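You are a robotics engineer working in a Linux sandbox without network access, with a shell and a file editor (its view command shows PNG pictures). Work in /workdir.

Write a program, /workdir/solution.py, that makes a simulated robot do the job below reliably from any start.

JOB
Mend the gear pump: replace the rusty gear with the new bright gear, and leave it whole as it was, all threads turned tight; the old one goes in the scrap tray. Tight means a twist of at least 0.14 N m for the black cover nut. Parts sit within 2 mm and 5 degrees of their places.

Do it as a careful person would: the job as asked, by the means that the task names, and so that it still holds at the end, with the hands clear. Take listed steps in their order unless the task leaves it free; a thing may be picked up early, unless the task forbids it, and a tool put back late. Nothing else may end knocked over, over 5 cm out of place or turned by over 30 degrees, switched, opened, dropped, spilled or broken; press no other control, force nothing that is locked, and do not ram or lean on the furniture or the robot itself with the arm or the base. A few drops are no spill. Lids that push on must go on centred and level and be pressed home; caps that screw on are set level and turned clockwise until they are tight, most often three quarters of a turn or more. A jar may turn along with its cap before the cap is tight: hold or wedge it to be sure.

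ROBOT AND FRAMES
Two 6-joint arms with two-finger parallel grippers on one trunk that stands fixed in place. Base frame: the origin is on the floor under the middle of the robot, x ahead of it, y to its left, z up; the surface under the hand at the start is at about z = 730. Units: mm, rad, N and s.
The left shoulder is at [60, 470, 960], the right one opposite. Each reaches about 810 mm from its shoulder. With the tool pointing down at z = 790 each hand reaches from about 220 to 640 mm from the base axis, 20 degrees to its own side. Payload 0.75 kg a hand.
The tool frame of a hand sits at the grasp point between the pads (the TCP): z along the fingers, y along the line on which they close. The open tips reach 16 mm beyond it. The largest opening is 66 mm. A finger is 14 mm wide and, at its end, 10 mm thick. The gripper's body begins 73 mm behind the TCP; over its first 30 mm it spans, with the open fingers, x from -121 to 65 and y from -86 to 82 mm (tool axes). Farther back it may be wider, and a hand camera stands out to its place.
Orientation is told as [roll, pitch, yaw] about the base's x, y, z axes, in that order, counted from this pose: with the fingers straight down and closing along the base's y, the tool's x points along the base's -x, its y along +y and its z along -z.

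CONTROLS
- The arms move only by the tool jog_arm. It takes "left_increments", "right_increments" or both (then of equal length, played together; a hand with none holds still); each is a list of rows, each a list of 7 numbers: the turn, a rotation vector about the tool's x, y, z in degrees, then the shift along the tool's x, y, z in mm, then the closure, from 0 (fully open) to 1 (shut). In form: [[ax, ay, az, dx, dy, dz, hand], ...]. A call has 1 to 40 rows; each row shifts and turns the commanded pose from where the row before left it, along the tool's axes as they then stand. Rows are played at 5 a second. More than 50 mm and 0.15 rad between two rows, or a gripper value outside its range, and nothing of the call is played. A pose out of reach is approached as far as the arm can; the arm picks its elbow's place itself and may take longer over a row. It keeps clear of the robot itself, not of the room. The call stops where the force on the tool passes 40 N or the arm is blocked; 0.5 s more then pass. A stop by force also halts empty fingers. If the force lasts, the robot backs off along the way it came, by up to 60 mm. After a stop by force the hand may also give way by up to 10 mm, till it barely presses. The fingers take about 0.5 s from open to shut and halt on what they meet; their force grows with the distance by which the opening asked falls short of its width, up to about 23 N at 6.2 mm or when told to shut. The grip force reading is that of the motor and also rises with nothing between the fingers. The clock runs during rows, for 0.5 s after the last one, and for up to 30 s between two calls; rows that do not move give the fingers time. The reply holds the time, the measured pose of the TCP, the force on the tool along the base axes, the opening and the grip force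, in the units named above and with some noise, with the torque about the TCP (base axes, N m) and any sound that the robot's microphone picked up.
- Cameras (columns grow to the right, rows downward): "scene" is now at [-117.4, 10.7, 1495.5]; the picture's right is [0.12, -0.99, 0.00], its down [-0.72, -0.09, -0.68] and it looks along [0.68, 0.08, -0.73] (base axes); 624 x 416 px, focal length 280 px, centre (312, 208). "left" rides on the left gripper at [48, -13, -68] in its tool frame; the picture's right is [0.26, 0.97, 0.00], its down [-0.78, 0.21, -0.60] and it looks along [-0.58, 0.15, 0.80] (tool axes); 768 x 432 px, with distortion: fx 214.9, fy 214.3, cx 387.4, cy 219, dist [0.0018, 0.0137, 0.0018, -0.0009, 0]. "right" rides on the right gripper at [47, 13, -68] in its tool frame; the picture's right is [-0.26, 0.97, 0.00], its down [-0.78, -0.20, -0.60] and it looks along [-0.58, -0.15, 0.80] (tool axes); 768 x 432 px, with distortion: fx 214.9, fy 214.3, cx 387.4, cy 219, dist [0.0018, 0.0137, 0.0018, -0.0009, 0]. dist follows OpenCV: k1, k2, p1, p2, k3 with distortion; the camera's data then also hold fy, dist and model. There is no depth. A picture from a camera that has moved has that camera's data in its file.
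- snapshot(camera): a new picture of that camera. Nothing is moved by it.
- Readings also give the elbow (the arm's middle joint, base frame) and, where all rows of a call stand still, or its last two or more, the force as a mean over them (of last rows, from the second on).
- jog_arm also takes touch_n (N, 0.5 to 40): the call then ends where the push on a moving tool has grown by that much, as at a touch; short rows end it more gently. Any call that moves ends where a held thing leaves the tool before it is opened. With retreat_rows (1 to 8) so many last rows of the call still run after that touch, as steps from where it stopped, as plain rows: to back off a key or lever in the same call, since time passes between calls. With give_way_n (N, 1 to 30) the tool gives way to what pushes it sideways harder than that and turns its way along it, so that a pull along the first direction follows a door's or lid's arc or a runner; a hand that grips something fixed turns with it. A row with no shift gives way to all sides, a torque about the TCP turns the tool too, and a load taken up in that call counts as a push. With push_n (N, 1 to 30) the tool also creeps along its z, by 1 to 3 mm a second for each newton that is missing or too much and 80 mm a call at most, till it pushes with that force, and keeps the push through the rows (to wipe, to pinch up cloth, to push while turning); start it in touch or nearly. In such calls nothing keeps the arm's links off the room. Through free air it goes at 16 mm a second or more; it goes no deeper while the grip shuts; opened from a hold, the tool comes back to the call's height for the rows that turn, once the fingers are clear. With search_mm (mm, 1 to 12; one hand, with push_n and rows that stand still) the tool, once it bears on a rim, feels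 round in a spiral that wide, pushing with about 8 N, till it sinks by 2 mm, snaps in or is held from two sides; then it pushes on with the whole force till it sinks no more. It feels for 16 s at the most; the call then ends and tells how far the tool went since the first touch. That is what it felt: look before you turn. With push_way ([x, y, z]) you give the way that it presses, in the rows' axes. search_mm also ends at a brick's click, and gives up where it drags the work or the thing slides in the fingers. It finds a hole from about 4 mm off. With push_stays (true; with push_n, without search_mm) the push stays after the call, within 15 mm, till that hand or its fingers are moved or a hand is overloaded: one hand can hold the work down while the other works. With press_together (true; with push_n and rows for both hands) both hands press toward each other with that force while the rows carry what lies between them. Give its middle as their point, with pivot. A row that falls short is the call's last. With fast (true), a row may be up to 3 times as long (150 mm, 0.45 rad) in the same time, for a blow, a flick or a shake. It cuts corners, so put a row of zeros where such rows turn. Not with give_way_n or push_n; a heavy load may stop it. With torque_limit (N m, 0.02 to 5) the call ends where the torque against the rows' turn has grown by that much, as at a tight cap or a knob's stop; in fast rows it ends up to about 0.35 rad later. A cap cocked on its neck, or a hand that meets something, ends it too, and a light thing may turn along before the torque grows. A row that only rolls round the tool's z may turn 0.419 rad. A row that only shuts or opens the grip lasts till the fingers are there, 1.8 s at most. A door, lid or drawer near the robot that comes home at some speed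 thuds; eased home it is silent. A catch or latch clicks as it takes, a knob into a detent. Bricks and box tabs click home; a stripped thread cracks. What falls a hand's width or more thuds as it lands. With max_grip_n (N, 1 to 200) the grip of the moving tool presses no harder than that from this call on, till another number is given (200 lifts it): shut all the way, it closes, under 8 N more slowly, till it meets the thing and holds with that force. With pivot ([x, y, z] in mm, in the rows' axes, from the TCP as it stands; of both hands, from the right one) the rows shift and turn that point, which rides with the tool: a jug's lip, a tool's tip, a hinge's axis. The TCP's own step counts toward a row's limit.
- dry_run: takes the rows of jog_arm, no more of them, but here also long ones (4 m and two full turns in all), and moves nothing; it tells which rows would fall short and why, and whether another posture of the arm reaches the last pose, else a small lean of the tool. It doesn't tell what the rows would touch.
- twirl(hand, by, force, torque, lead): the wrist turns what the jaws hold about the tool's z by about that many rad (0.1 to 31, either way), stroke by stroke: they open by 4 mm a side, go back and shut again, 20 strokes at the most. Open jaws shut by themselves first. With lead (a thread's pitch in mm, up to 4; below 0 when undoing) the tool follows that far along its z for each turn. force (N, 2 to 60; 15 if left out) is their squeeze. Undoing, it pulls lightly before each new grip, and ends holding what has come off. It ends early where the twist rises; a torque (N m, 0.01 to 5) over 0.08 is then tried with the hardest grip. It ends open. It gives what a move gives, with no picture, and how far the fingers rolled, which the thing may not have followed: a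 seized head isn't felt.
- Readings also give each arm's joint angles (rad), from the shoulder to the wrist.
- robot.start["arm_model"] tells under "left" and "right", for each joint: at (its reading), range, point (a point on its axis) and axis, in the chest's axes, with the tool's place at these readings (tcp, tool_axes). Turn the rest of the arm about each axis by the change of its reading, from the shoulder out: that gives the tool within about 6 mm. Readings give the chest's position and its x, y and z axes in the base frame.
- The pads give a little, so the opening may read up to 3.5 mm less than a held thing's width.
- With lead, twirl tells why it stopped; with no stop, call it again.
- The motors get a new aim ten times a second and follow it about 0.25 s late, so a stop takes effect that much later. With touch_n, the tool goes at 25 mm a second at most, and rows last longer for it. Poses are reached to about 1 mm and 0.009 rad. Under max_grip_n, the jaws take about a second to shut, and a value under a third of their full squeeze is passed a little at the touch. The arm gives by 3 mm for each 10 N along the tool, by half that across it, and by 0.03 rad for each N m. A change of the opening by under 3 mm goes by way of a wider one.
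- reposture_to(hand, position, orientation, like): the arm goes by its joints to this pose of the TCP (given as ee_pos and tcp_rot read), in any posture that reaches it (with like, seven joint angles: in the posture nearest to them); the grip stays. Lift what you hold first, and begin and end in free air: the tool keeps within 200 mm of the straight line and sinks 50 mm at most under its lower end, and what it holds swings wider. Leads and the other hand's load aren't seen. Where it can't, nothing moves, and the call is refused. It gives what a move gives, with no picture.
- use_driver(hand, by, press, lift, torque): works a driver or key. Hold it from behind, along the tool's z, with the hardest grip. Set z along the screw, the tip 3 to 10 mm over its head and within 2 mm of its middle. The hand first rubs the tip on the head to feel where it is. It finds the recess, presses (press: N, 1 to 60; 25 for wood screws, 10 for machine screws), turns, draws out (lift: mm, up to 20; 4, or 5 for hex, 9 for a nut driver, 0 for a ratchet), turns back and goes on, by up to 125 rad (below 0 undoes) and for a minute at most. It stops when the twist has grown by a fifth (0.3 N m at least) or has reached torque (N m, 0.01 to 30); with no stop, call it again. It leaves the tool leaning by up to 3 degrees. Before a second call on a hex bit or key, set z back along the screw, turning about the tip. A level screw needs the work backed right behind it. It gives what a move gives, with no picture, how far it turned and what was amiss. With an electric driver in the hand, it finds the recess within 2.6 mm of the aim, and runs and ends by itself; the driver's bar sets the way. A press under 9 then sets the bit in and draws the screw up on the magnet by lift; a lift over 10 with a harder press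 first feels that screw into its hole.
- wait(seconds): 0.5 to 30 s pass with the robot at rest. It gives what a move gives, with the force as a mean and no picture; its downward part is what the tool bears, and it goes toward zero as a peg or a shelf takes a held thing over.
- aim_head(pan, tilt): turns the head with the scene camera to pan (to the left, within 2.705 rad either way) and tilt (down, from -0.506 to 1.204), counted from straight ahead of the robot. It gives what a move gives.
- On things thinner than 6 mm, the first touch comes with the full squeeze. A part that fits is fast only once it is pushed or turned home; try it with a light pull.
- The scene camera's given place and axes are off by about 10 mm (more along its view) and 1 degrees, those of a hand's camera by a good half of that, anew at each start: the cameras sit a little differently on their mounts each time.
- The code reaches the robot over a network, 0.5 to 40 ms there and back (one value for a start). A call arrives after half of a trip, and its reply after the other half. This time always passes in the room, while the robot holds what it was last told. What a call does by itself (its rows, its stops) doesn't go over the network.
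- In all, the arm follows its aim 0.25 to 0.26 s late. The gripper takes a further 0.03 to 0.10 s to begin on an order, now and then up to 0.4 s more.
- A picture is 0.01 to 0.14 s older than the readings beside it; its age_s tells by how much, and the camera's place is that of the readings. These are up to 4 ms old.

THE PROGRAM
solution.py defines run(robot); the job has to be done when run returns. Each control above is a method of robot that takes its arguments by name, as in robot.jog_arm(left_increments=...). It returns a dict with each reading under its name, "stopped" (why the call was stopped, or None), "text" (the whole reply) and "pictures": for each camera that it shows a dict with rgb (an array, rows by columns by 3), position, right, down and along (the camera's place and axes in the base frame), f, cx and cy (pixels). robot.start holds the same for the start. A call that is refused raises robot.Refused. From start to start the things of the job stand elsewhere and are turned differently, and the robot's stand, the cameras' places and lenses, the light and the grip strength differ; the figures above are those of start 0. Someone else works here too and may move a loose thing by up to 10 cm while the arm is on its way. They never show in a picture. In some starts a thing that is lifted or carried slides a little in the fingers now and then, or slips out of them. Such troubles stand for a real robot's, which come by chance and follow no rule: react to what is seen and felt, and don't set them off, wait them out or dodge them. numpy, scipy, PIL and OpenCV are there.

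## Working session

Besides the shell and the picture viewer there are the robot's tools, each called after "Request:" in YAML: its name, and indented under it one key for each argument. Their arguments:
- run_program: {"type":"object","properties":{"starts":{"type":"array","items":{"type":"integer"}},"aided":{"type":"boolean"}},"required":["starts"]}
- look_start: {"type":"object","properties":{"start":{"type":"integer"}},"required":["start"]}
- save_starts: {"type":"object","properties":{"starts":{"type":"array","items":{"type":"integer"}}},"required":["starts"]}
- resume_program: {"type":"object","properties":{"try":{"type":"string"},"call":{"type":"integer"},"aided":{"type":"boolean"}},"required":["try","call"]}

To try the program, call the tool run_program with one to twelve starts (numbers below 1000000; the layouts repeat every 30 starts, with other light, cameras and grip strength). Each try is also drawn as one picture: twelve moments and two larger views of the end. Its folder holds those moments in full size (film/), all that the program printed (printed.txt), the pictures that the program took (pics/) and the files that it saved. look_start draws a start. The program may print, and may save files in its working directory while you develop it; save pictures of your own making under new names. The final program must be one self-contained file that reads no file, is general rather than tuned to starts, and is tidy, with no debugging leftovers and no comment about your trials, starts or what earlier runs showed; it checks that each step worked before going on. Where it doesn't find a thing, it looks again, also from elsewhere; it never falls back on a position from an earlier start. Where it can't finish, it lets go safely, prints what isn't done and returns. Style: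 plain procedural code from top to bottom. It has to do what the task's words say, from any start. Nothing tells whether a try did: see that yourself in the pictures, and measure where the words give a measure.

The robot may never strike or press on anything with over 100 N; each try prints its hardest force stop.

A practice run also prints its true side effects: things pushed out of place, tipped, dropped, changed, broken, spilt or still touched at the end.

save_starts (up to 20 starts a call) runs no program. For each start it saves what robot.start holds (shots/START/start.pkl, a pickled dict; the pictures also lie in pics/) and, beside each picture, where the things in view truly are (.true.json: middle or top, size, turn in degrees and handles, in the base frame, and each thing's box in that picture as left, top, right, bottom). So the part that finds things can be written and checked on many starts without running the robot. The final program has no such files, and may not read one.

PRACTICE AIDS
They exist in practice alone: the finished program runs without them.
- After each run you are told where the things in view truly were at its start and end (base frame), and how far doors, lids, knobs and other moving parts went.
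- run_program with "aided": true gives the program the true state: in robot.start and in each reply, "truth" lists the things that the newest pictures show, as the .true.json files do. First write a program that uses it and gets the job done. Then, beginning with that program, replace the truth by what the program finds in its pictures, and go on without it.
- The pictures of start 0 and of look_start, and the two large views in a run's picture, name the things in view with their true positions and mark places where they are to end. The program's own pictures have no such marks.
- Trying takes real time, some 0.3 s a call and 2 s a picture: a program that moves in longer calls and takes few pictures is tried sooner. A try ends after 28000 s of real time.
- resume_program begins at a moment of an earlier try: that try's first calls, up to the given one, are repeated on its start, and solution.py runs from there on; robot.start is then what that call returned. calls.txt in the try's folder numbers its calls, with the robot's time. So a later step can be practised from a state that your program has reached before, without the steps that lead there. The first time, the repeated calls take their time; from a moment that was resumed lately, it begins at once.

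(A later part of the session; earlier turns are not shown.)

```bash
cd /workdir; cat src/c_task.py
```

```text
# ---------------------------------------------------------------- the bench

REST = {'left': hand_pose((260, 380, 960), -1.0), 'right': hand_pose((270, -340, 960), 1.0)}
BENCH_TOP = 730.0
BENCH_MIDDLE = np.array([430.0, 40.0])
GAZES = [(0.1, 0.85), (0.35, 0.8), (-0.25, 0.8), (0.1, 0.7)]


def table_z():
    return WORLD['pump'][2, 3] + TABLE


def on_pump(x, y, z, yaw=0.0):
    """An upright pose of the hand, in the pump's frame."""
    return WORLD['pump'] @ hand_pose((x, y, z), yaw)


def scene_picture():
    picture = snap('scene')
    picture['hidden'] = np.zeros(picture['image'].shape[:2], np.uint8)
    axes = Rot.from_matrix(np.c_[picture['right'], picture['down'], picture['along']]).as_matrix()
    picture['view'] = inv(WORLD['scene fix'] @ frame(picture['position'], axes))
    return picture


def spot_from_head(colour, height, size):
    """Look for a patch of that colour and size on the bench, turning the head until it is seen."""
    for gaze in [None] + GAZES:
        if gaze:
            call('aim_head', pan=gaze[0], tilt=gaze[1])
        picture = scene_picture()
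        found = find_patch(picture, picture['view'], np.r_[BENCH_MIDDLE - (0, 70), height], 300, colour, *size)
        if found is not None:
            return found
    return None


def survey():
    """Note where the bench is bare, where the tray and the carton stand, and what the hands have to keep off."""
    for h in HAND:
        withdraw(h)
    picture = scene_picture()
    for name, colour, height, size in (('tray', red, 22, (112, 96, 50)), ('carton', teal, 15, (60, 54, 35))):
        found = spot_from_head(colour, table_z() + height, size)
        if found is not None:
            WORLD['parts'][name] = at_height(found, table_z())
    colours, seen, grid = plan_view(picture, picture['view'], np.r_[BENCH_MIDDLE, table_z() + 110], 270, 2.0)
    WORLD['tall'] = [(flat(*middle), (22, 22), table_z() + 150)
                     for middle, _, long, short, _ in patches(opened((yellow(colours) > 0.5) & seen, 3), grid)
                     if long > 30 and short < 42 and beside(np.r_[middle, 0], WORLD['pump'], (31, 58)) > 25]
    colours, seen, grid = plan_view(picture, picture['view'], np.r_[BENCH_MIDDLE, table_z()], 540, 3.0)
    colours = np.log(cv2.GaussianBlur(colours, (0, 0), 1.0) + 8)
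    tints = np.dstack([colours[..., 0] - colours[..., 1], colours[..., 1] - colours[..., 2], colours[..., 1]])
    wood = np.median(tints[seen & (abs(grid[..., 0] - 380) < 130) & (abs(grid[..., 1] - 40) < 300)], axis=0)
    taken = opened((abs(tints - wood) > (0.1, 0.13, 0.6)).any(2) | ~seen, 4)
    WORLD['bench'] = taken, grid
    unknown = opened(taken, 9) & (grid[..., 0] < 560)
    for box, half, _ in obstacles():
        unknown &= beside(grid, box, half) > 80
    for row, column, rows, columns, _ in cv2.connectedComponentsWithStats(opened(unknown, 7).T)[2][1:]:
        low, high = grid[row, column, :2], grid[row + rows - 1, column + columns - 1, :2]
        WORLD['tall'].append((flat(*(low + high) / 2), (high - low) / 2, table_z() + 125))
    #D say('tall', [(t[:2, 3] - WORLD['pump'][:2, 3], half) for t, half, _ in WORLD['tall']])


def obstacles(skip=None):
    """Boxes that the hands keep off, the robot's own deck among them: pose, half sizes and the height of the top."""
    pump = WORLD['pump']
    boxes = [(pump, (31, 58), pump[2, 3] + STUD_TOP + 2), (pump @ flat(-44, 0), (14, 36), pump[2, 3] - 8),
             (pump, (50, 86), table_z() + 8), (np.eye(4), (188, 700), table_z() + 108)] + WORLD['tall']
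    for name, pose in WORLD['parts'].items():
        kind, middle = KINDS[kind_of(name)], middle_of(name, pose)
        top = middle[2] + kind['height'] / 2 + 0.7 * kind['half'][1] * np.sin(tilt_of(pose))
        if name == 'tray':
            boxes += [(pose, kind['half'], table_z() + 4)] + [(pose @ flat(*way * (43, 53)), (46, 56) - abs(way) * (43, 53), top)
                                                              for way in circle(1, count=4)[1]]
        elif name != skip:
            boxes.append((flat(*middle, yaw_of(pose)), kind['half'], top))
    return boxes


def beside(points, pose, half):
    """Level distance from points to a box."""
    return norm(np.maximum(abs(put(inv(pose), points)[..., :2]) - half, 0), axis=-1)


def clearance(pose, opening, skip):
    """How near the open hand comes to the things on the bench, or its body to the bench itself."""
    back = np.array([0.0, 10, 20, 35, 50, 80])
    fingers = [np.c_[x * (7 + 0.25 * back), y * (opening / 2 + 4 + 0.36 * back), 16 - back] for x in (-1, 1) for y in (-1, 1)]
    body = put(pose, [(x, y, -73) for x in (-30, 30) for y in (-86, -43, 43, 86)] + [(65, y, -68) for y in (-25, 25)]
               + [(x, y, -98) for x in (-60, -90, -121) for y in (-25, 25)])
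    points = np.vstack([put(pose, np.vstack(fingers)), body])
    return min([body[:, 2].min() - table_z() - 5] + [np.hypot(beside(points, box, half), np.maximum(points[:, 2] - top, 0)).min()
                                                     for box, half, top in obstacles(skip) if top > pose[2, 3] - 17])


def bare_spot(half, cost):
    """The cheapest place at which a box of these half sizes would stand on bare bench."""
    taken, grid = WORLD['bench']
    for box, size, _ in obstacles():
        taken = taken | (beside(grid, box, size) < 1)
    free = cv2.dilate(taken, np.ones((2 * (half[0] // 3) + 1, 2 * (half[1] // 3) + 1), np.uint8)) == 0
    free &= grid[..., 0] > 258
    for box, size, _ in WORLD['tall']:
        free &= beside(grid + (30, 0, 0), box, np.add(size, 95)) > 0
    room = 3 * cv2.distanceTransform(free.astype(np.uint8), cv2.DIST_L2, 3)[free]
    if not free.any():
        raise Trouble('there is no room on the bench')
    places = grid[free]
    return places[np.argmin(cost(places) + 3 * np.maximum(10 - room, 0) + 9 * np.maximum(span('left', places) - 570, 0))]


def span(h, places):
    return norm(places[..., :2] - HAND[h]['points'][0, :2], axis=-1)


def parking_place(h, name):
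    """A bare place for a part, within reach of this hand and of the left one; a gear is put where both hands reach it."""
    kind = kind_of(name)
    half = {'nut': (18, 27), 'gear': (33, 33)}.get(kind, (63, 54))
    if kind == 'gear' or h == 'right':
        return bare_spot(half, lambda places: np.maximum(span('right', places), 504 + 0.1 * span('right', places))
                         + 2 * np.maximum(80 - beside(places, WORLD['pump'], (31, 58)), 0))
    wish = put(WORLD['pump'], {'nut': (-125, 85, 0), 'housing': (-115, 160, 0), 'cover': (-115, 250, 0)}[kind])
    return bare_spot(half, lambda places: norm((places - wish)[:, :2] * (1, 3), axis=1)
                     + 8 * (kind == 'nut') * np.maximum(places[:, 1] - wish[1] - 8, 0))


# ---------------------------------------------------------------- moving about

def route(h, pose, extra):
    """Poses that lead to a pose, high enough over all that stands near the way."""
    hand, now = HAND[h], tool(h)
    hang = hand['held'][2, 3] + 4 if hand['load'] else 18
    lean = np.sin(max(tilt_of(now), tilt_of(pose)))
    way, high = np.linspace(now[:3, 3], pose[:3, 3], 25), max(now[2, 3], pose[2, 3])
    if norm((way[-1] - way[0])[:2]) > 12 or norm(gap(pose, now)[3:]) > 0.2:
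        for box, half, top in obstacles():
            distance = beside(way, box, half).min()
            if distance < 135 + 60 * lean:
                high = max(high, top + 12 + max(hang + 15 * lean if distance < 80 else -65, 125 * lean - 65))
    poses = [within_reach(h, at_height(p, high + extra)) for p in (now, pose)]
    if any(p is None for p in poses):
        raise Trouble('the %s hand cannot get to %s' % (h, pose[:3, 3].round()))
    return poses + [pose]


def travel(h, pose, **options):
    """Go to a pose; by a higher way if something is met. The move ends where a load slips out."""
    for extra in (0, 40):
        if not glide(h, *route(h, pose, extra), **options) or HAND[h]['load'] and not holding(h):
            return
    raise Trouble('the way of the %s hand is blocked' % h)


def withdraw(h):
    if norm(gap(REST[h], tool(h))[:3]) > 30:
        travel(h, REST[h], step=40)
        if not HAND[h]['load']:
            jaws(h, OPENING)


def facing(h, place):
    """The turn of the hand at which its camera is on the shoulder's side."""
    way = outward(h, place)
    return np.arctan2(way[1], way[0])


def view_pose(h, place, distance, yaw):
    return within_reach(h, hand_pose(place + (0, 0, distance), yaw), distance)


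# ---------------------------------------------------------------- getting ready

def learn_camera(h):
    for place in ((300, 220, 900), (330, 200, 930), (290, 150, 890)):
        glide(h, hand_pose(np.multiply(place, (1, 1 if h == 'left' else -1, 1)), 0), step=40)
        shots = []
        for width in (14, 40, OPENING):
            jaws(h, width, rest=4)
            shots.append((snap(h), HAND[h]['width']))
        share = locate_camera(h, shots)
        #D say('fingers', h, share, HAND[h]['mount'][:3, 3])
        if share > 0.6:
            return
    raise Trouble('the %s camera does not show its fingers' % h)


def find_pump():
    for h in HAND:
        glide(h, REST[h], step=40)
    cover = spot_from_head(gold, BENCH_TOP - TABLE + COVER_TOP, (113, 63, 50))
    if cover is None:
        raise Trouble('the pump is not to be seen')
    WORLD['pump'] = raised(cover, -COVER_TOP)
    WORLD['pump guess'] = six_of(WORLD['pump'])[[0, 1, 2, 5]]


def learn_arm(h, views):
    """Look at the pump from all sides, to learn how the arm truly stands."""
    learn_camera(h)
    for x, y, distance, yaw in views:
        pose = view_pose(h, put(WORLD['pump'], (x, y, COVER_TOP)), distance, yaw + yaw_of(WORLD['pump']))
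        if pose is not None:
            travel(h, pose)
            picture = look_at_pump(h, rough=len(HAND[h]['views']) < 3, learn=True)
            #D say('view', h, picture and picture['share'], picture and picture['seen'] * U, np.degrees(HAND[h]['offsets']), six_of(WORLD['pump']))
    if len(HAND[h]['views']) < len(views) // 2:
        raise Trouble('the %s camera does not show the pump' % h)


def get_ready():
    WORLD.update({'on pump': {'housing', 'cover'}, 'parts': {}, 'fitted': {}, 'tall': [], 'failed grips': [],
                  'face down': False, 'scene fix': np.eye(4)})
    find_pump()
    rough = WORLD['pump']
    learn_arm('left', [(-35, 0, 96, 0), (-60, 60, 66, -0.8), (-5, 60, 61, -1.57), (-70, 10, 46, 0), (-10, 30, 46, 0.2),
                       (-25, -20, 56, 0.8), (0, -30, 51, 1.57), (0, -20, 46, -0.4)])
    withdraw('left')
    learn_arm('right', [(0, 0, 130, 0.6), (10, 0, 100, 0), (0, -30, 100, 1.57), (-20, -30, 70, 0.9), (0, -20, 90, -0.8),
                        (-80, -40, 80, 0.3)])
    WORLD['scene fix'] = frame(WORLD['pump'][:3, 3] - rough[:3, 3])
    survey()
```

```bash
cd /workdir; cat src/d_handle.py
```

```text
# ---------------------------------------------------------------- finding loose parts

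VIEWS = [((0, 0), 75, 0), ((-60, 0), 130, 0), ((0, -50), 120, -1.2), ((0, 50), 120, 1.2), ((50, 0), 120, 0), ((-90, -60), 120, 0.6)]
FLIP = frame((0, 0, 28), turn((np.pi, 0, 0)))    # a gear's frame, from its other face


def over_pump(name, margin=1):
    return beside(middle_of(name, WORLD['parts'][name]), WORLD['pump'], (31, 58)) < margin


def floors(name):
    """The heights at which a part that was lost or moved may stand."""
    kind, heights = kind_of(name), [WORLD['parts'][name][2, 3], table_z()]
    if kind == 'gear':
        heights += [table_z() + 5, table_z() + 20]
    if name != 'tray' and over_pump(name, 60):
        heights += [WORLD['pump'][2, 3] + z for z in {'nut': (TABLE + 8, COVER_TOP, STUD_TOP), 'gear': (0, 28, SHAFT_TOP),
                                                      'housing': (0, 28, STUD_TOP), 'cover': (HOUSING_TOP, STUD_TOP)}[kind]]
    return [z for k, z in enumerate(heights) if all(abs(z - other) > 3 for other in heights[:k])]


def is_another(name, pose):
    """Whether a pose is that of a like part which is known to stand there."""
    others = [other for key, other in {**WORLD['parts'], **WORLD['fitted']}.items() if key != name and kind_of(key) == kind_of(name)]
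    return any(norm((middle_of(name, other) - middle_of(name, pose))[:2]) < KINDS[kind_of(name)]['half'][0] + 3.5 for other in others)


def sight(h, name, half, picture=None):
    """Where a loose part is, within so far of its last known place, by one picture; or None."""
    picture, view, last = picture or hand_picture(h), inv(camera(h)), WORLD['parts'][name]
    picture['hidden'] |= load_mask(h, picture)
    middle = middle_of(name, last)
    found = [item for floor in ([last[2, 3]] if half < 30 else floors(name))
             for item in see_part(name, picture, view, np.r_[middle[:2], floor], half) if not is_another(name, item[1])]
    if kind_of(name) not in ('nut', 'tray') and not any(share > 0.8 for share, _ in found):
        for z in [middle[2]] if half < 30 else [table_z() + 18] + [WORLD['pump'][2, 3] + 40] * int(over_pump(name, 60)):
            found += [(share - 0.1, pose if tilt_of(pose) > 0.09 else flat(*pose[:3, 3], yaw_of(pose)))
                      for share, pose in see_tumbled(name, picture, view, np.r_[middle[:2], z], half) if not is_another(name, pose)]
    #D say('sight', name, [(round(float(c), 2), (inv(WORLD['pump']) @ p)[:3, 3], round(57.3 * yaw_of(p)), round(57.3 * tilt_of(p))) for c, p in sorted(found, key=lambda item: -item[0])][:2], truth(name))
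    if not found:
        return None
    _, pose = max(found, key=lambda item: 100 * item[0] - 0.2 * norm((middle_of(name, item[1]) - middle)[:2])
                  - 2 * abs(wrap(yaw_of(item[1]) - yaw_of(last), period(name))))
    if name == 'cover' and is_face_down(picture, view @ pose) is not None:
        WORLD['face down'] = is_face_down(picture, view @ pose)
    WORLD['parts'][name] = pose
    return pose


def look_at_ribs(h, name, place, heading):
    """Look along some ribs, from either end, for the face of a gear that lies on its side."""
    last = WORLD['parts'][name]
    for yaw in sorted((heading, heading + np.pi), key=lambda yaw: abs(wrap(yaw - facing(h, place)))):
        middle = flat(*place[:2], table_z() + 19, yaw)
        pose = middle @ hand_pose((-25, 0, 50), 0) @ frame(axes=turn((0, -0.5, 0)))
        if reaches(h, pose) and clearance(pose, OPENING, name) > 5:
            WORLD['parts'][name] = middle @ frame((14, 0, 0), turn((0, -np.pi / 2, 0)))
            travel(h, pose)
            if sight(h, name, 25) is not None:
                return True
    WORLD['parts'][name] = last
    return False


def look_round(h, name, views):
    """Look for a loose part round its last known place, from several sides. Tells whether it was seen."""
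    top, ribs = np.r_[middle_of(name, WORLD['parts'][name])[:2], WORLD['parts'][name][2, 3] + KINDS[kind_of(name)]['height']], []
    for by, distance, yaw in views:
        pose = view_pose(h, np.r_[max(top[0] + by[0], 215), top[1] + by[1], top[2]], distance, yaw)
        if pose is not None:
            while clearance(pose, OPENING, name) < 10:
                pose = raised(pose, 15)
            travel(h, within_reach(h, pose), width=None if HAND[h]['load'] else OPENING)
            picture = hand_picture(h)
            if sight(h, name, 130, picture) is not None:
                return True
            if kind_of(name) == 'gear':
                ribs += ribbed_places(picture, inv(camera(h)), np.r_[top[:2], table_z() + 28], 200)
    ribs = sorted((rib for rib in ribs if rib[0] > 0.35), key=lambda rib: -rib[0])
    ribs = [rib for k, rib in enumerate(ribs) if all(norm(rib[1] - other[1]) > 15 for other in ribs[:k])]
    return any(look_at_ribs(h, name, place, heading) for _, place, heading in ribs[:3])


def nearer_hand(place):
    return 'left' if span('left', place) < max(span('right', place), 590) else 'right'


def change_to(h):
    """Take the other hand out of this one's way."""
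    withdraw('right' if h == 'left' else 'left')


def search_bench(name):
    last = WORLD['parts'][name][:3, 3]
    places = [np.array([x, WORLD['pump'][1, 3] + y, table_z()]) for x in (300, 490) for y in (220, 50, -120, -290)]
    for place in sorted(places, key=lambda place: norm(place - last)):
        WORLD['parts'][name] = frame(place)
        change_to(nearer_hand(place))
        if look_round(nearer_hand(place), name, VIEWS[1:4]):
            return
    raise Trouble('the %s is not to be seen' % name)


# ---------------------------------------------------------------- picking up and setting down

def grips(name, phase=0.0, leans=(0,)):
    """The poses of the hand, in a part's frame, at which it can hold the part."""
    kind, pivot = KINDS[kind_of(name)], np.array([0, 0, 8.0 * (kind_of(name) == 'gear')])
    yaws = phase + np.arange(kind['turns']) * period(name) - np.pi / 2 * (kind['turns'] == 1)
    return [hand_pose(kind['grip'] - pivot, yaw) @ frame(axes=turn((0, -lean, 0))) @ frame(-pivot) for lean in leans for yaw in yaws]


def all_grips(name):
    """Grips that only have to do for moving a part, however it lies."""
    kind, leans = kind_of(name), np.arange(6) * 0.12
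    if kind != 'gear':
        return grips(name, 0, leans) + grips(name, np.pi, leans) * (kind != 'nut')
    if tilt_of(WORLD['parts'][name]) < 0.1:
        return grips(name, TOOTH / 2, leans)
    askew = [grip for phase in (0, TOOTH / 2) for grip in grips(name, phase, (0, -0.3, -0.6, -0.8, -1.0, -1.2, -1.5))]
    return askew + [FLIP @ grip for grip in askew]


def best_grip(h, name, choices, goal):
    """Of these grips the one with most room round it that the arm reaches, also at a goal. Without a goal it must have room."""
    part, kind, rated = WORLD['parts'][name], kind_of(name), []
    for grip in choices:
        pose = part @ grip
        failures = sum(apart(pose, other) < 15 for other in WORLD['failed grips'])
        if pose[2, 2] > -0.65 or abs(pose[2, 1]) > (0.33 if kind == 'gear' else 0.6) or goal is None and failures > 2:
            continue
        room, leans = clearance(pose, KINDS[kind]['opening'], name), np.array([tilt_of(pose), tilt_of(grip)])
        cost = 30 * leans.sum() + 20 * leans @ leans + 60 * abs(pose[2, 1]) + 15 * failures
        if kind != 'nut' and over_pump(name):
            rated.append((cost + 30 * abs(wrap(yaw_of(inv(WORLD['pump']) @ pose) + np.pi / 2)), grip))
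        elif room > 1 or goal is not None or over_pump(name):
            rated.append((cost - 2 * min(room, 15) + 40 * (room < 1) + 4 * abs(wrap(yaw_of(pose) - facing(h, part[:3, 3])))
                          - 6 * pose[0, 0] * (part[0, 3] > 450), grip))
    places = [part]
    if goal is not None and tilt_of(part) < 0.1:
        places.append(flat(*goal, yaw_of(part) + facing(h, goal) - facing(h, part[:3, 3])))
    for _, grip in sorted(rated, key=lambda item: item[0]):
        if all(reaches(h, raised(place @ grip, up)) for place in places for up in (0, 45)):
            return grip
    return None


def rise(h, by, step=12.0):
    glide(h, within_reach(h, raised(tool(h), by)), step=step, free=False)


def open_and_rise(h):
    jaws(h, KINDS[kind_of(HAND[h]['load'])]['opening'])
    HAND[h]['load'] = None
    rise(h, 45)


def let_go(h):
    slacken(h)
    part = tool(h) @ HAND[h]['held']
    open_and_rise(h)
    return part


def holding(h):
    """Check by feel and by sight that the part is still in the hand, and note how it sits there."""
    hand = HAND[h]
    if hand['load'] and abs(hand['width'] - KINDS[kind_of(hand['load'])]['width']) > 3.5:
        #D hand_picture(h); say('LOST', hand['load'], rel(h), truth(hand['load']))
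        WORLD['parts'][hand['load']] = flat(*tool(h)[:2, 3], table_z(), yaw_of(tool(h) @ hand['held']))
        open_and_rise(h)
    if hand['load']:
        held = see_load(h, hand_picture(h))
        hand['held'] = hand['held'] if held is None else held
    return hand['load'] is not None


def take(h, name, part):
    """Note that the jaws hold a part that stands at this pose."""
    held = inv(tool(h)) @ part
    HAND[h].update(load=name, held=shifted(held, (0, -middle_of(name, held)[1], 0)))
    WORLD['parts'].pop(name, None)


def close_in(h, name, choices, goal):
    """Bring the open jaws round a loose part. Gives None if this arm has no grip on it, else whether they are there."""
    kind = KINDS[kind_of(name)]
    if span(h, WORLD['parts'][name][:3, 3]) > 760:
        return None
    if tilt_of(WORLD['parts'][name]) < 0.1 and not look_round(h, name, VIEWS):
        search_bench(name)
        return False
    part, grip = WORLD['parts'][name], best_grip(h, name, choices, goal)
    if grip is None:
        return None
    planned = part @ grip
    slant = -planned[2, 1] * planned[:2, 1] / (1 - planned[2, 1] ** 2)
    top = max(middle_of(name, part)[2] + kind['height'] / 2, (WORLD['pump'][2, 3] + STUD_TOP - 10) * over_pump(name))
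    travel(h, shifted(planned, np.r_[slant, 1] * (top + 30 - planned[2, 3])), width=kind['opening'], step=20)
    near = sight(h, name, 25)
    if near is None:
        WORLD['parts'][name] = flat(*middle_of(name, part)[:2], table_z())
        return False
    pose = min((near @ other for other in choices), key=lambda other: apart(other, planned))
    if norm(gap(pose, planned)[:2]) > 8 or apart(pose, planned) > 25:
        return False
    sink(h, pose, across=0.7, slant=slant)
    #D say('at grip', name, gap(pose, tool(h)) * U, rel(h))
    slacken(h)
    if gap(pose, tool(h))[2] > -min(0.4 * kind['height'], 7):
        return True
    WORLD['failed grips'].append(pose)
    rise(h, 45)
    return False


def pick_up(h, name, choices, goal=None):
    """Try to take a loose part. Gives None if this arm has no grip on it, else whether the hand has it."""
    kind, there = KINDS[kind_of(name)], close_in(h, name, choices, goal)
    if not there:
        return there
    if abs(jaws(h, 0) - kind['width']) > 2:
        WORLD['failed grips'].append(tool(h))
        jaws(h, kind['opening'])
        rise(h, 45)
        return False
    part = WORLD['parts'][name]
    lift = 15 + max(WORLD['pump'][2, 3] + STUD_TOP - part[2, 3], 0) * over_pump(name)
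    take(h, name, part)
    if holding(h):
        rise(h, lift, step=5.0)
    return holding(h)


def bringing(h, spot, yaw):
    """The pose of the hand, turned so, at which its load stands at a spot, as upright as the arm can hold it; or None."""
    held = HAND[h]['held']
    pose = flat(*spot, yaw - yaw_of(inv(held))) @ inv(held)
    if tilt_of(pose) > 0.65:
        axis = np.cross(pose[:3, 2], (0, 0, -1))
        pose = raised(frame(pose[:3, 3], turn(axis / norm(axis) * (tilt_of(pose) - 0.65)) @ pose[:3, :3]), 10)
    return within_reach(h, pose, held[2, 3])


def best_yaw(h, spot):
    """The turn of the hand at which it has room to stand its load at a spot; slabs are laid side by side."""
    name, held = HAND[h]['load'], HAND[h]['held']
    wish, weight = {'gear': (facing(h, spot), 3), 'nut': (0, 10)}.get(kind_of(name), (yaw_of(inv(held)) + np.pi / 2, 40))

    def cost(by):
        pose = bringing(h, spot, wish + by)
        if pose is None:
            return np.inf
        return weight * abs(by) + 60 * tilt_of(pose @ held) - 2 * min(clearance(pose, KINDS[kind_of(name)]['opening'], None), 10)

    return wish + min(np.arange(-10, 11) * 0.3, key=cost)


def set_down(h, choose=parking_place):
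    """Stand the held part at a place chosen so, or at another if something is in the way. Gives False if it slipped out."""
    name = HAND[h]['load']
    for _ in range(4):
        spot = choose(h, name)
        if not HAND[h]['load']:
            return False
        yaw = best_yaw(h, spot)
        travel(h, bringing(h, spot + (0, 0, 25), yaw))
        if not holding(h):
            return False
        for allowed in (4, 9):
            sink(h, bringing(h, spot - (0, 0, 30), yaw), across=1.0, press=4.0)
            if not holding(h):
                return False
            part = tool(h) @ HAND[h]['held']
            #D say('set down', name, part[:3, 3] - spot, 57.3 * tilt_of(part), rel(h))
            if part[2, 3] - spot[2] < allowed + KINDS[kind_of(name)]['half'][1] * np.sin(tilt_of(part)):
                let_go(h)
                WORLD['parts'][name] = flat(*part[:2, 3], spot[2], yaw_of(part))
                return True
        taken, grid = WORLD['bench']
        taken[norm((grid - spot)[..., :2], axis=-1) < 15] = 1
        rise(h, 25)
    raise Trouble('there is no place to set the %s down' % name)


def bring_near(name):
    """Move a part that the left hand cannot take upright to a place where it can."""
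    place = WORLD['parts'][name][:3, 3]
    for h in ('left', 'right') if span('left', place) < max(span('right', place), 615) else ('right', 'left'):
        change_to(h)
        got = pick_up(h, name, all_grips(name), parking_place(h, name))
        if got:
            set_down(h)
        if got is not None:
            return


def get_hold(name, choices):
    """Take a part with the left hand, wherever it has got to."""
    for _ in range(10):
        got = None
        if over_pump(name) or span('left', WORLD['parts'][name][:3, 3]) < 590:
            change_to('left')
            got = pick_up('left', name, choices)
        if got:
            return
        if got is None:
            bring_near(name)
    raise Trouble('the %s could not be picked up' % name)


def park(name, choices):
    for _ in range(5):
        if not HAND['left']['load']:
            get_hold(name, choices)
        if set_down('left'):
            return
    raise Trouble('the %s could not be put aside' % name)
```

```bash
cd /workdir; cat src/e_job.py
```

```text
# ---------------------------------------------------------------- the nuts

NUTS = ['first nut', 'second nut', 'third nut']
SIXTH = np.pi / 3
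STROKE = 5 * SIXTH
NUT_GRIP = COVER_TOP + 20.5
THREAD = 12 * np.pi    # about how far a nut turns from the top of its stud to the cover
TIGHT = 0.18    # as read at the wrist, whose own friction is a part of it


def over_stud(h, stud, height, yaw=None):
    yaw = yaw_of(inv(WORLD['pump']) @ tool(h)) if yaw is None else yaw
    return within_reach(h, on_pump(*stud, height, yaw), 12)


def wrist_room(h, way):
    """How far the wrist can still turn counter-clockwise (way 1) or clockwise (way -1)."""
    return 2.92 - way * wrist_sense(h) * HAND[h]['q'][5]


def comes_up(h):
    """Pull lightly at what the jaws hold."""
    hand = HAND[h]
    low, aim, slope = tool(h)[2, 3], hand['aim'], forward(h, hand['q'], True)[1][2, 1]
    for k in range(1, 9):
        play(h, [aim + np.eye(6)[1] * 4 * k / slope])
        if hand['force'][2] < -8:
            break
        if tool(h)[2, 3] > low + 3:
            hand['way'] = np.eye(6)[1] * np.sign(slope)
            recall_aim(h, hand['way'] != 0, 1)
            return True
    play(h, [aim])
    return False


def new_stroke(h, stud, height, angle):
    """Open the jaws, turn them round the nut and shut them again, with their tips clear of the cover."""
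    if norm(gap(over_stud(h, stud, height), tool(h))[:3]) > 7:
        slacken(h)
        glide(h, at_height(tool(h), WORLD['pump'][2, 3] + NUT_GRIP + 35), step=12, free=False)
        jaws(h, 24)
        roll(h, angle)
        glide(h, over_stud(h, stud, height + 16), step=12)
        sink(h, over_stud(h, stud, height))
    else:
        slacken(h, over_stud(h, stud, height), width=22)
        roll(h, angle)
    for _ in range(4):
        pose = over_stud(h, stud, height)
        settle(h, pose, across=1.2, along=2, tilt=0.03, tries=3)
        slacken(h, pose, width=0)
        if -3 < gap(pose, tool(h))[2] < 2.3:
            return abs(HAND[h]['width'] - KINDS['nut']['width']) < 3
        #D say('regrip', gap(pose, tool(h))[:3])
        jaws(h, 22)
    return False


def has_left_stud(h, name):
    """Look for a nut that the jaws keep missing. If it is not on its stud, it counts as loose from here on."""
    back, seat = tool(h), WORLD['fitted'].pop(name)
    WORLD['parts'][name] = seat
    if not look_round(h, name, VIEWS) or norm(gap(WORLD['parts'][name], seat)[:2]) > 5:
        return True
    del WORLD['parts'][name]
    WORLD['fitted'][name] = seat
    travel(h, back, width=24)
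    look_at_pump(h)
    return False


def unscrew(h, name, stud, turned=0.0):
    """Turn a nut off its stud and lift it."""
    travel(h, over_stud(h, stud, NUT_GRIP + 35, 0), width=24)
    look_at_pump(h)
    misses = 0
    for _ in range(18):
        if not new_stroke(h, stud, NUT_GRIP + 5 * min(turned / THREAD, 1), -SIXTH * min((wrist_room(h, -1) + 0.1) // SIXTH, 5)):
            rise(h, 25)
            misses += 1
            if misses % 2 == 0 and has_left_stud(h, name):
                return
            continue
        angle = min(STROKE, wrist_room(h, 1))
        roll(h, angle)
        turned += angle
        #D say('turned', np.degrees(turned), HAND[h]['width'], rel())
        grip = (inv(WORLD['pump']) @ tool(h))[2, 3] - STUD_TOP + 2
        if turned > 0.7 * THREAD and comes_up(h):
            del WORLD['fitted'][name]
            take(h, name, tool(h) @ inv(hand_pose((0, 0, grip), 0)))
            rise(h, 12)
            holding(h)
            return
    raise Trouble('the %s does not come off' % name)


def start_nut(h, stud):
    """Set the held nut on a stud and give it its first turn. Tells whether the thread has taken it."""
    hand = HAND[h]
    spot = put(WORLD['pump'], (*stud, STUD_TOP))
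    travel(h, bringing(h, spot + (0, 0, 25), 0))
    roll(h, wrist_room(h, 1))
    for by in ((0, 0), (0, 0), (1.5, 0), (-1.5, 0), (0, 1.5), (0, -1.5), (0, 0)):
        if not holding(h):
            return False
        look_at_pump(h)
        yaw = yaw_of(tool(h))
        glide(h, bringing(h, spot + (*by, 9), yaw), step=8)
        sink(h, bringing(h, spot + (*by, -8), yaw), step=2.0, press=4.0)
        #D say('nut on stud', six_of(inv(WORLD['pump']) @ tool(h) @ hand['held'])[:3] - (*stud, 0), hand['force'])
        slacken(h, push=6)
        roll(h, -STROKE, pace=0.2, torque_limit=0.15)
        #D say('first turn', rel(), hand['force'], hand['width'])
        slacken(h)
        if not comes_up(h):
            hand['load'] = None
            return True
        rise(h, 12)
        roll(h, wrist_room(h, 1))
    return False


def twist_tight(h, flats, steps):
    """Turn the nut on in small steps until it is firm or forces the jaws apart. Gives the twist that it stood, or 0."""
    hand, twists = HAND[h], [0.0]
    while len(twists) <= steps and wrist_room(h, -1) > -0.1:
        roll(h, -0.035)
        twists.append(hand['torque'][2])
        if np.mean(twists[-2:]) > 0.25 or len(twists) > 2 and hand['width'] > flats + 1.0:
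            #D say('twists', np.array(twists), flats, hand['width'], rel())
            return np.convolve(twists, (0.5, 0.5)).max()
    #D say('twists fail', np.array(twists), flats, hand['width'], rel())
    return 0.0


def screw_home(h, name, stud):
    """Run a nut down its stud until it has stood the twist in two grips. Gives that twist and how far the nut went."""
    hand, turned, twists, misses = HAND[h], STROKE, [0.0, 0.0], 0
    widths = [hand['width']]
    while len(twists) < 26 and sorted(twists[-3:])[-2] < TIGHT:
        firm, flats = twists[-1] >= TIGHT, np.median(widths[:6])
        slip = np.clip(0.16 * (widths[-1] - flats - 0.2), 0, 0.3)    # the jaws part as they ride up the nut's corners
        back = slip + SIXTH * min((wrist_room(h, 1) + 0.1 - slip) // SIXTH, 1 if firm else 5)
        twists.append(0.0)
        if not new_stroke(h, stud, NUT_GRIP + max(5 - 6 * turned / THREAD, 0), back):
            rise(h, 25)
            misses += 1
            if misses % 2 == 0 and has_left_stud(h, name):
                return 0.0, turned
            continue
        before = hand['q'][5]
        if firm or roll(h, -min(STROKE, wrist_room(h, -1) - 0.1), pace=0.2, torque_limit=0.13):
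            twists[-1] = twist_tight(h, flats, 12 if firm else 20)
        turned += abs(hand['q'][5] - before)
        widths.append(hand['width'])
        #D say('run down', np.degrees(turned), HAND[h]['width'], rel(), HAND[h]['torque'][2])
    slacken(h)
    jaws(h, 24)
    rise(h, 35)
    return sorted(twists[-3:])[-2], turned


def fit_nut(h, name, stud):
    """Screw a nut on. One that jams on its way down is taken off and set on anew."""
    for _ in range(6):
        get_hold(name, grips(name))
        if start_nut(h, stud):
            WORLD['fitted'][name] = WORLD['pump'] @ flat(*stud, COVER_TOP)
            twist, turned = screw_home(h, name, stud)
            if name in WORLD['fitted'] and turned > 0.7 * THREAD:
                if twist < TIGHT:
                    break
                print('The %s stands %.2f N m, as read at the wrist.' % (name, twist))
                return
            if name in WORLD['fitted']:
                unscrew(h, name, stud, THREAD - turned)
        if HAND[h]['load']:
            park(name, grips(name))
    raise Trouble('the %s does not get tight' % name)


# ---------------------------------------------------------------- housing, cover and gears

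TRIALS = [(0, 0, 0), (0, 0, 0), (1.2, 0, 1), (-1.2, 0, -1), (0, 1.2, -1), (0, -1.2, 1), (1.5, 1.5, 2), (-1.5, -1.5, -2),
          (-1.5, 1.5, 2), (1.5, -1.5, -2)]


def take_off(name):
    WORLD['parts'][name] = WORLD['fitted'].pop(name)
    WORLD['on pump'].discard(name)
    park(name, grips(name))


def seat_pose(h, seat):
    """The pose of the hand that puts its load on a seat, with the jaws closing across the pump."""
    hand = HAND[h]
    off = wrap(yaw_of(WORLD['pump']) - np.pi / 2 - yaw_of(seat @ inv(hand['held'])))
    return seat @ flat(0, 0, 0, off - wrap(off, period(hand['load']))) @ inv(hand['held'])


def lower_onto(h, seat, entry):
    """Work the held part down onto its seat, trying a little to each side wherever it sticks."""
    hand, spin = HAND[h], 0.07 if kind_of(HAND[h]['load']) == 'gear' else 0.008
    travel(h, raised(seat_pose(h, seat), max(entry, STUD_TOP - seat[2, 3] + WORLD['pump'][2, 3]) + 20))
    if not holding(h):
        return False
    look_at_pump(h)
    level, trials, middle = entry + 6, list(TRIALS), seat
    while trials:
        dx, dy, da = trials.pop(0)
        aim = shifted(middle, (dx, dy, 0)) @ flat(0, 0, 0, da * spin)
        glide(h, raised(seat_pose(h, aim), level + 3), step=6, free=False)
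        sink(h, raised(seat_pose(h, aim), -6))
        #D say('lowered', hand['load'], (dx, dy, da), gap(tool(h) @ hand['held'], seat) * U, hand['force'])
        if not holding(h):
            return False
        slacken(h)
        height = (tool(h) @ hand['held'])[2, 3] - seat[2, 3]
        #D say('   height', height, truth(hand['load']))
        if height < 2.5:
            return True
        if height < level - 10:
            trials, middle = list(TRIALS), aim
        level = height + 1
    return False


def sits(h, name, seat):
    """Look whether a part is on its seat."""
    WORLD['parts'][name] = seat
    pose = sight(h, name, 25)
    if pose is None or abs(gap(pose, seat)[:3]).max() > 3 or tilt_of(pose) > 0.05 or abs(wrap(gap(pose, seat)[5], period(name))) > 0.15:
        return False
    WORLD['fitted'][name] = seat
    del WORLD['parts'][name]
    return True


def fit(name, seat, entry, choices):
    for _ in range(5):
        get_hold(name, choices)
        if lower_onto('left', seat, entry):
            let_go('left')
            if sits('left', name, seat):
                WORLD['on pump'].add(name)
                return
        elif HAND['left']['load']:
            rise('left', entry + 10, step=5.0)
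            if holding('left'):
                park(name, choices)
    raise Trouble('the %s does not go on' % name)


def find_rusty(h):
    """The seat of the rusty gear, and the grip on a gear at which the jaws close across the pump there."""
    for y, yaw in ((0, -np.pi / 2), (0, 0), (-20, np.pi / 2), (20, -0.8)):
        travel(h, within_reach(h, on_pump(0, y, 85, yaw)), width=OPENING)
        view = inv(camera(h)) @ WORLD['pump']
        for _, pose in see_part('old gear', hand_picture(h), view, np.zeros(3), 40):
            for shaft in SHAFTS:
                if norm(pose[:3, 3] - (*shaft, 0)) < 5:
                    WORLD['fitted']['other gear'] = WORLD['pump'] @ flat(*(SHAFTS.sum(0) - shaft))
                    phase = TOOTH / 2 * round(wrap(-np.pi / 2 - yaw_of(pose), TOOTH) / (TOOTH / 2))
                    return WORLD['pump'] @ flat(*shaft, 0, yaw_of(pose)), grips('gear', phase)
    raise Trouble('no rusty gear is to be seen in the pump')


def in_tray(name):
    return beside(middle_of(name, WORLD['parts'][name]), WORLD['parts']['tray'], (32, 42)) < 1


def tray_place(h, name):
    return np.r_[WORLD['parts']['tray'][:2, 3], table_z() + 4]


def tray_hand():
    return 'left' if span('left', WORLD['parts']['tray'][:3, 3]) < 660 else 'right'


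def scrap(name):
    """Stand a gear in the tray; by way of the right hand if the tray is too far for the left."""
    for _ in range(8):
        h = tray_hand()
        for other in HAND:
            if other != h and HAND[other]['load']:
                set_down(other)
        change_to(h)
        if not HAND[h]['load']:
            got = pick_up(h, name, all_grips(name), tray_place(h, name))
            if got is None:
                bring_near(name)
            if not got:
                continue
        if not look_round(h, 'tray', VIEWS):
            search_bench('tray')
        elif span(h, tray_place(h, name)) < 690 or h == tray_hand():
            if set_down(h, tray_place) and look_round(h, name, VIEWS) and in_tray(name):
                #D say('scrapped', truth(name), truth('tray'))
                return
    raise Trouble('the old gear does not get into the tray')


# ---------------------------------------------------------------- the job

def clear_hand(h):
    """Put down what a hand holds, or let go of what it grips, and take the hand away."""
    hand = HAND[h]
    if hand['load']:
        try:
            set_down(h)
        except Trouble:
            sink(h, at_height(tool(h), table_z()))
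            let_go(h)
    elif hand['closure'] == 1:
        slacken(h)
        jaws(h, min(hand['width'] + 12, OPENING))
        rise(h, 45)
    withdraw(h)


def clear_hands():
    for h in HAND:
        try:
            clear_hand(h)
        except (Trouble, LINK['robot'].Refused) as trouble:
            print('The %s hand could not be taken away: %s.' % (h, trouble))


def succeeds(step, *args):
    """Do a step that the later ones can do without."""
    try:
        step(*args)
    except Trouble as trouble:
        print('Going on, though %s.' % trouble)
        clear_hands()
        return False
    return True


def find_new_gear():
    """Find the new gear and the tray, and see to it that the left hand can reach the gear."""
    parts = WORLD['parts']
    parts['new gear'] = raised(parts.get('carton', flat(*BENCH_MIDDLE, table_z())), KINDS['carton']['height'])
    if 'carton' not in parts:
        search_bench('new gear')
    if 'tray' not in parts:
        parts['tray'] = flat(*BENCH_MIDDLE, table_z())
        search_bench('tray')
    for _ in range(5):
        if span('left', parts['new gear'][:3, 3]) > 590:
            bring_near('new gear')
    change_to('left')


def mend(to_do):
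    get_ready()
    find_new_gear()
    pump = WORLD['pump']
    seats = {'housing': pump, 'cover': raised(pump, HOUSING_TOP)}
    WORLD['fitted'].update(seats, **{name: pump @ flat(*stud, COVER_TOP) for name, stud in zip(NUTS, STUDS)})
    #D mark('ready')
    for name, stud in zip(NUTS, STUDS):
        unscrew('left', name, stud)
        park(name, grips(name))
    #D mark('nuts_off')
    take_off('cover')
    take_off('housing')
    to_do.remove('open the pump')
    #D mark('open')
    seat, choices = find_rusty('left')
    WORLD['parts']['old gear'] = seat
    get_hold('old gear', choices)
    if succeeds(scrap, 'old gear'):
        to_do.remove('put the rusty gear in the tray')
    #D mark('scrapped')
    fit('new gear', seat, SHAFT_TOP, choices)
    to_do.remove('fit the new gear')
    #D mark('gear_in')
    fit('housing', seats['housing'], STUD_TOP, grips('housing'))
    to_do.remove('fit the housing')
    #D mark('housing_on')
    fit('cover', seats['cover'], STUD_TOP - HOUSING_TOP, grips('cover'))
    to_do.remove('fit the cover')
    #D mark('cover_on')
    for name, stud in zip(NUTS, STUDS):
        if succeeds(fit_nut, 'left', name, stud):
            to_do.remove('tighten the ' + name)


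def run(robot):
    to_do = ['open the pump', 'put the rusty gear in the tray', 'fit the new gear', 'fit the housing', 'fit the cover']
    to_do += ['tighten the ' + name for name in NUTS]
    set_up(robot)
    try:
        mend(to_do)
    except Exception as trouble:
        #D say(traceback.format_exc())
        print('Stopped: %s.' % trouble)
    clear_hands()
    print('Not done: %s.' % ', '.join(to_do) if to_do else 'The pump is mended.')
```

```bash
cd /workdir; cat dev/lying.py dev/lying_cases.py dev/e17.py dev/full.py dev/build.py dev/rl.py dev/digest.py dev/ed.py; ls dev; cat dev/hook.py 2>/dev/null
```

```text
import sys,time; sys.path.insert(0,'/workdir/dev'); from rl import *
from numpy.linalg import inv,norm
S=lib(); S.truth=lambda n:''; S.say=lambda *a:None
C=pickle.load(open('/tmp/lying.pkl','rb')); seen=set(); hits=[]; false=[]; ims=[]; lab=[]; t0=time.time()
for d,e,G in C:
    p=pic(S,e); h=e['args']['camera']; key=(d,tuple((S.tool(h)[:3,3]/15).round()),round(S.yaw_of(S.tool(h))*3))
    if key in seen: continue
    seen.add(key); view=inv(S.camera(h)); T=[(S.put(S.WORLD['pump'],g[1]),g) for g in G]
    found=S.see_lying(p,view,np.r_[S.tool(h)[:2,3],S.table_z()],200); used=set()
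    for t,g in T:
        u=S.project(p,S.put(view,t+np.array([(0,0,0),(20,0,0),(-20,0,0),(0,20,0),(0,-20,0)])))
        if not S.clear_of(p['hidden'],u).all() or abs(t-S.tool(h)[:3,3])[:2].max()>190: continue
        m=[(k,s,q) for k,(s,q) in enumerate(found) if norm((S.middle_of('gear',q)-t)[:2])<22]
        slope=norm((S.camera(h)[:3,3]-t)[:2])/(S.camera(h)[2,3]-t[2])
        if m:
            k,s,q=m[0]; ax=q[:2,2]; dv=(S.middle_of('gear',q)-t)[:2]
            hits.append((d[4:],e['n'],g[0][:5],g[3],round(slope,1),k,round(float(s),2),round(dv@ax,1),round(dv@(-ax[1],ax[0]),1),round(np.degrees(np.arctan2(ax[1],ax[0]))%180),g[2]))
        else: hits.append((d[4:],e['n'],g[0][:5],g[3],round(slope,1),'miss'))
    for s,q in found:
        c=S.middle_of('gear',q)
        if all(norm((c-t)[:2])>22 for t,g in T):
            false.append((round(float(s),2),d[4:],e['n'],S.put(inv(S.WORLD['pump']),c)[:2].round().tolist()))
            u=S.project(p,S.put(view,c)).round().astype(int); im=cv2.copyMakeBorder(p['rgb'],60,60,60,60,0)[max(u[1],0):u[1]+120,max(u[0],0):u[0]+120,::-1]; ims.append((s,im,'%.2f'%s))
for x in hits: print(*x)
print(len(seen),'pictures',round(time.time()-t0),'s; false',len(false),sorted(false)[::-1][:12])
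ims=sorted(ims,key=lambda i:-i[0])[:36]
if ims: sheet([i[1] for i in ims],12,labels=[i[2] for i in ims])
import sys; sys.path.insert(0,'/workdir/dev'); from rl import *
C=[]
for d in sorted(glob.glob('/workdir/runs/02[37]_*')):
    L=load(d); P=None; last={}
    for e in L:
        t=e['reply'].get('truth') or []; t=t['things'] if isinstance(t,dict) else t
        for x in t:
            if x['name'].endswith('gear housing') and P is None: P=np.array(x['centre'])-(0,0,14.7)
        if e['name']!='snapshot' or e['args']['camera']=='scene' or not ({'look_round','views_of'}&set(e['stack'])) or 'look_at_ribs' in e['stack']: continue
        G=[(x['name'],np.array(x['centre'])-P,x.get('yaw'),x.get('tilt',0)) for x in t if x['name'].endswith(' gear') and 'centre' in x and 60<x.get('tilt',0)<120]
        h,w=pickle.loads(e['state']); w.pop('bench',0); e['state']=pickle.dumps((h,w)); e['reply'].pop('truth',0)
        C.append((os.path.basename(d),e,G))
    del L
pickle.dump(C,open('/tmp/lying.pkl','wb')); print(len(C),sum(len(c[2])>0 for c in C))
def main(robot):
    rng = np.random.default_rng(int(abs(robot.start['left_ee_pos'][0]) * 10))
    set_up(robot); get_ready(); find_new_gear(); pump = WORLD['pump']; name = 'new gear'; choices = grips('gear', TOOTH / 2)
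    for k in range(5):
        n0 = COUNT[0]
        try:
            get_hold(name, choices)
        except Trouble as t:
            say('RESULT failed', t, truth(name)); return
        say('RESULT got', k, COUNT[0] - n0, 'calls; tilt', 57.3 * tilt_of(tool('left') @ HAND['left']['held']), truth(name))
        if k == 4: return
        for _ in range(200):
            spot = put(pump, (rng.uniform(-160, -70), rng.uniform(-120, 220), TABLE + 50)); yaw = facing('left', spot) + rng.uniform(-1.3, 1.3)
            pose = hand_pose(spot, yaw) @ frame(axes=turn((0, -1.2, 0)))
            if reaches('left', pose) and reaches('left', raised(pose, 50)) and clearance(pose, 54, name) > 8 and spot[0] > 270: break
        else:
            say('no drop pose'); return
        travel('left', pose)
        if HAND['left']['load']:
            jaws('left', 54); holding('left')
        mark('drop%d' % k)
def main(robot): job(robot)
import sys,glob,zlib,base64,pickle,re
# usage: build.py experiment.py [mark.pkl]
src=''.join(open(f).read() for f in sorted(glob.glob('/workdir/src/*.py')))
src=re.sub(r'#D ','',src).replace('def run(robot)','def job(robot)')
blob=None
if len(sys.argv)>2:
    raw=open(sys.argv[2],'rb').read(); blob=base64.b64encode(zlib.compress(raw)).decode(); print('resume at call',pickle.loads(raw)[2])
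open('/workdir/solution.py','w').write(src+open('/workdir/dev/hook.py').read()+'\n'+open(sys.argv[1]).read()+'\nRESUME = %r\n'%blob)
import sys,pickle,numpy as np,cv2,glob,os,re,types
np.set_printoptions(precision=2,suppress=True,linewidth=220)
def lib():
    src=''.join(open(f).read() for f in sorted(glob.glob('/workdir/src/*.py')))
    m=types.ModuleType('S'); m.say=print; m.mark=lambda n:None; exec(compile(re.sub(r'#D ','',src),'lib','exec'),m.__dict__); open('/tmp/lib.py','w').write(src); return m
def folder(r): return r if os.path.isdir(str(r)) else sorted(glob.glob('/workdir/runs/%s*'%r))[0]
def load(r): return pickle.load(open(folder(r)+'/log.pkl','rb'))
def pic(S,e):
    hands,world=pickle.loads(e['state'])
    for h in hands: S.HAND[h].clear(); S.HAND[h].update(hands[h],views=[])
    S.WORLD.clear(); S.WORLD.update(world)
    c=e['args']['camera']; p=dict(e['reply']['pictures'][c]); p['rgb']=cv2.imdecode(p['rgb'],1); p['image']=p['rgb'].astype(np.float32)
    if c!='scene' and 'mount' in S.HAND[c]: S.hide_fingers(c,p)
    return p
def draw(S,p,view,sc=1.5,crop=(130,0,640,330)):
    l,t,r,b=crop; im=cv2.resize(p['rgb'][t:b,l:r,::-1].copy(),None,fx=sc,fy=sc,interpolation=cv2.INTER_CUBIC)
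    f=lambda u:tuple((((u-[l,t]+.5)*sc-.5)*8).round().astype(int).tolist())
    if 'met' in p:
        P,E,ok=p['met']; U=S.project(p,S.put(view,P))
        for u,e,o in zip(U,E,ok):
            cv2.circle(im,f(u),8,(0,255,0) if o else (0,0,255),-1,cv2.LINE_AA,3)
            if not o: cv2.line(im,f(u),f(e),(255,0,255),1,cv2.LINE_AA,3)
    return im
def sheet(ims,c,out='/tmp/a.png',labels=None):
    h=max(i.shape[0] for i in ims); w=max(i.shape[1] for i in ims)
    ims=[cv2.copyMakeBorder(np.ascontiguousarray(i),0,h-i.shape[0],0,w-i.shape[1],cv2.BORDER_CONSTANT) for i in ims]
    for i,l in zip(ims,labels or []): cv2.putText(i,str(l),(2,14),0,.5,(0,255,255),1)
    ims+=[ims[0]*0]*(-len(ims)%c); cv2.imwrite(out,np.vstack([np.hstack(ims[i:i+c]) for i in range(0,len(ims),c)]))
if __name__=='__main__':
    L=load(sys.argv[1]); a,b=int(sys.argv[2]),int(sys.argv[3]); h=sys.argv[4] if len(sys.argv)>4 else 'left'; mode=sys.argv[5] if len(sys.argv)>5 else 'c'
    S=lib(); pq=None
    for e in L:
        r=e['reply']
        if h+'_joint angles' not in r:
            if a<=e['n']<=b: print(e['n'],'snap',e['args']['camera'])
            continue
        q=np.array(r[h+'_joint angles'])[[0,1,3,4,5,6]]
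        if a<=e['n']<=b:
            rows=e['args'].get(h+'_increments',[]); opt={k:v for k,v in e['args'].items() if 'increments' not in k}
            if mode=='j': print(e['n'],e['stack'][-3:-1],len(rows),'q',q,'dq',np.round((q-(pq if pq is not None else q))*1000),'lag before',np.round((e['aim'][h]-(pq if pq is not None else q))*1000))
            else: print(e['n'],e['name'][:5],e['stack'][-2],len(rows),'P',e['tool'][h][:3,3].round(1),np.degrees(S.Rot.from_matrix(e['tool'][h][:3,:3]@S.DOWN).as_rotvec()).round(1),'F',r[h+'_ft_force'],'T',r[h+'_wrist_torque'],'w',r[h+'_grip_width'],r[h+'_grasp_force'],opt or '',r['stopped'] or '',[l for l in r['text'].split('\n') if not re.match('(time|left|right|chest|head|truth)',l)] or '')
        pq=q
import sys,glob,re
for d in sorted(glob.glob('/workdir/runs/%s*'%sys.argv[1])):
    try: L=open(d+'/notes.txt').read().split('\n')
    except OSError: print(d,'no notes'); continue
    cnt=lambda k:sum(k in l for l in L)
    print('==',d[14:],'lowered',[sum('lowered '+n in l for l in L) for n in ('new gear','housing','cover')],'on stud',cnt('nut on stud'),'at grip',cnt('at grip'),'set down',cnt('set down'),'twists',cnt('twists ['),'fail',cnt('twists fail'),'regrip',cnt('regrip'),'blind',sum('sight' in l and ' [] ' in l[:40] for l in L),'noload',sum(' load ' in l and 'None' in l for l in L))
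    for i,l in enumerate(L):
        if 'LOST' in l or 'Error' in l or 'Trouble' in l: print('    ',l[:200])
        if 'MARK gear_in' in l: print('     gear',re.findall(r"\['.*",L[i-1]))
import re
def sub(f,a,b,n=1):
    p='/workdir/src/'+f+'.py'; s=open(p).read()
    assert s.count(a)>=1,(f,a[:60])
    assert n==0 or s.count(a)==n,(f,a[:60],s.count(a))
    open(p,'w').write(s.replace(a,b))
def fun(f,name,new):
    """replace a whole top-level function"""
    p='/workdir/src/'+f+'.py'; s=open(p).read()
    m=re.search(r'^def %s\(.*?(?=^\S|\Z)'%name,s,re.S|re.M) and re.search(r'^def %s\([^\n]*\n(?:[ \t][^\n]*\n|\n)*'%name,s+'\n',re.M)
    assert m,name
    open(p,'w').write(s[:m.start()]+(new.strip('\n')+'\n\n\n' if new.strip() else '')+s[m.end():])
build.py
digest.py
e1.py
e10.py
e11.py
e12.py
e13.py
e14.py
e15.py
e16.py
e17.py
e2.py
e3.py
e4.py
e5.py
e6.py
e7.py
e8.py
e9.py
ed.py
fing.py
fing2.py
full.py
hook.py
kin.py
lib0.py
lying.py
lying_cases.py
mont.py
plan30.py
pump1.py
pump2.py
rl.py
tumbled.py
vis.py

# ---- development hook
import pickle, zlib, base64, traceback, time as _time, copy
np.set_printoptions(precision=2, suppress=True, linewidth=200)
LOG = []; COUNT = [0]; NOTES = []
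_call = call
def call(name, **args):
    reply = _call(name, **args); COUNT[0] += 1
    r = {k: v for k, v in reply.items() if k != 'pictures'}
    if reply.get('pictures'):
        r['pictures'] = {c: {k: (cv2.imencode('.png', np.asarray(v))[1] if k == 'rgb' else v) for k, v in p.items()} for c, p in reply['pictures'].items()}
    LOG.append(dict(n=COUNT[0], name=name, args=args, reply=r, stack=[f.name for f in traceback.extract_stack()[-8:-1]],
                    state=pickle.dumps(({h: {k: v for k, v in d.items() if k != 'views'} for h, d in HAND.items()}, {k: v for k, v in WORLD.items() if k != 'bench'})) if name == 'snapshot' else None,
                    aim={h: HAND[h].get('aim') for h in HAND}, tool={h: tool(h) for h in HAND}))
    return reply
def say(*a):
    NOTES.append('%d: ' % COUNT[0] + ' '.join(str(np.round(x, 2)) if isinstance(x, (float, np.floating)) else str(x) for x in a))
def mark(name):
    pickle.dump((HAND, WORLD, COUNT[0]), open('mark_%s.pkl' % name, 'wb')); say('MARK', name)
def restore(robot, blob):
    hands, world, COUNT[0] = pickle.loads(zlib.decompress(base64.b64decode(blob)))
    LINK['robot'] = robot; WORLD.clear(); WORLD.update(world)
    for h in HAND: HAND[h].clear(); HAND[h].update(hands[h])
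    note(robot.start)
def run(robot):
    t0 = _time.process_time()
    try:
        if RESUME: restore(robot, RESUME)
        LOG.append(dict(n=0,name='start',args={},reply={'truth':robot.start.get('truth')},stack=[],state=None)); truth('x')
        main(robot)
    except Exception:
        say(traceback.format_exc()); print(traceback.format_exc()[-600:])
    finally:
        pickle.dump(LOG, open('log.pkl', 'wb')); open('notes.txt', 'w').write('\n'.join(NOTES) + '\n')
        print('calls', COUNT[0], 'cpu', round(_time.process_time() - t0))
U=np.array([1,1,1,57.3,57.3,57.3])
def rel(h='left'):
    m=inv(WORLD['pump'])@tool(h); return np.r_[m[:3,3],np.degrees(Rot.from_matrix(m[:3,:3]@DOWN).as_rotvec())]
def truth(name):
    key={'new gear':'bright gear','old gear':'rusty gear','cover':'pump cover'}.get(name,name.split()[-1])
    for e in LOG[::-1]:
        if e['reply'].get('truth'):
            t=e['reply']['truth']; t=t['things'] if isinstance(t,dict) else t
            for x in t:
                if x['name'].endswith('gear housing') and 'P' not in TRUE: TRUE['P']=np.array(x['centre'])-(0,0,14.7)
            return ['%s y%d t%d'%((np.array(x['centre'])-TRUE.get('P',0)).round().astype(int).tolist(),x.get('yaw'),x.get('tilt',0)) for x in t if 'centre' in x and x['name'].endswith(key)]
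TRUE={}
```

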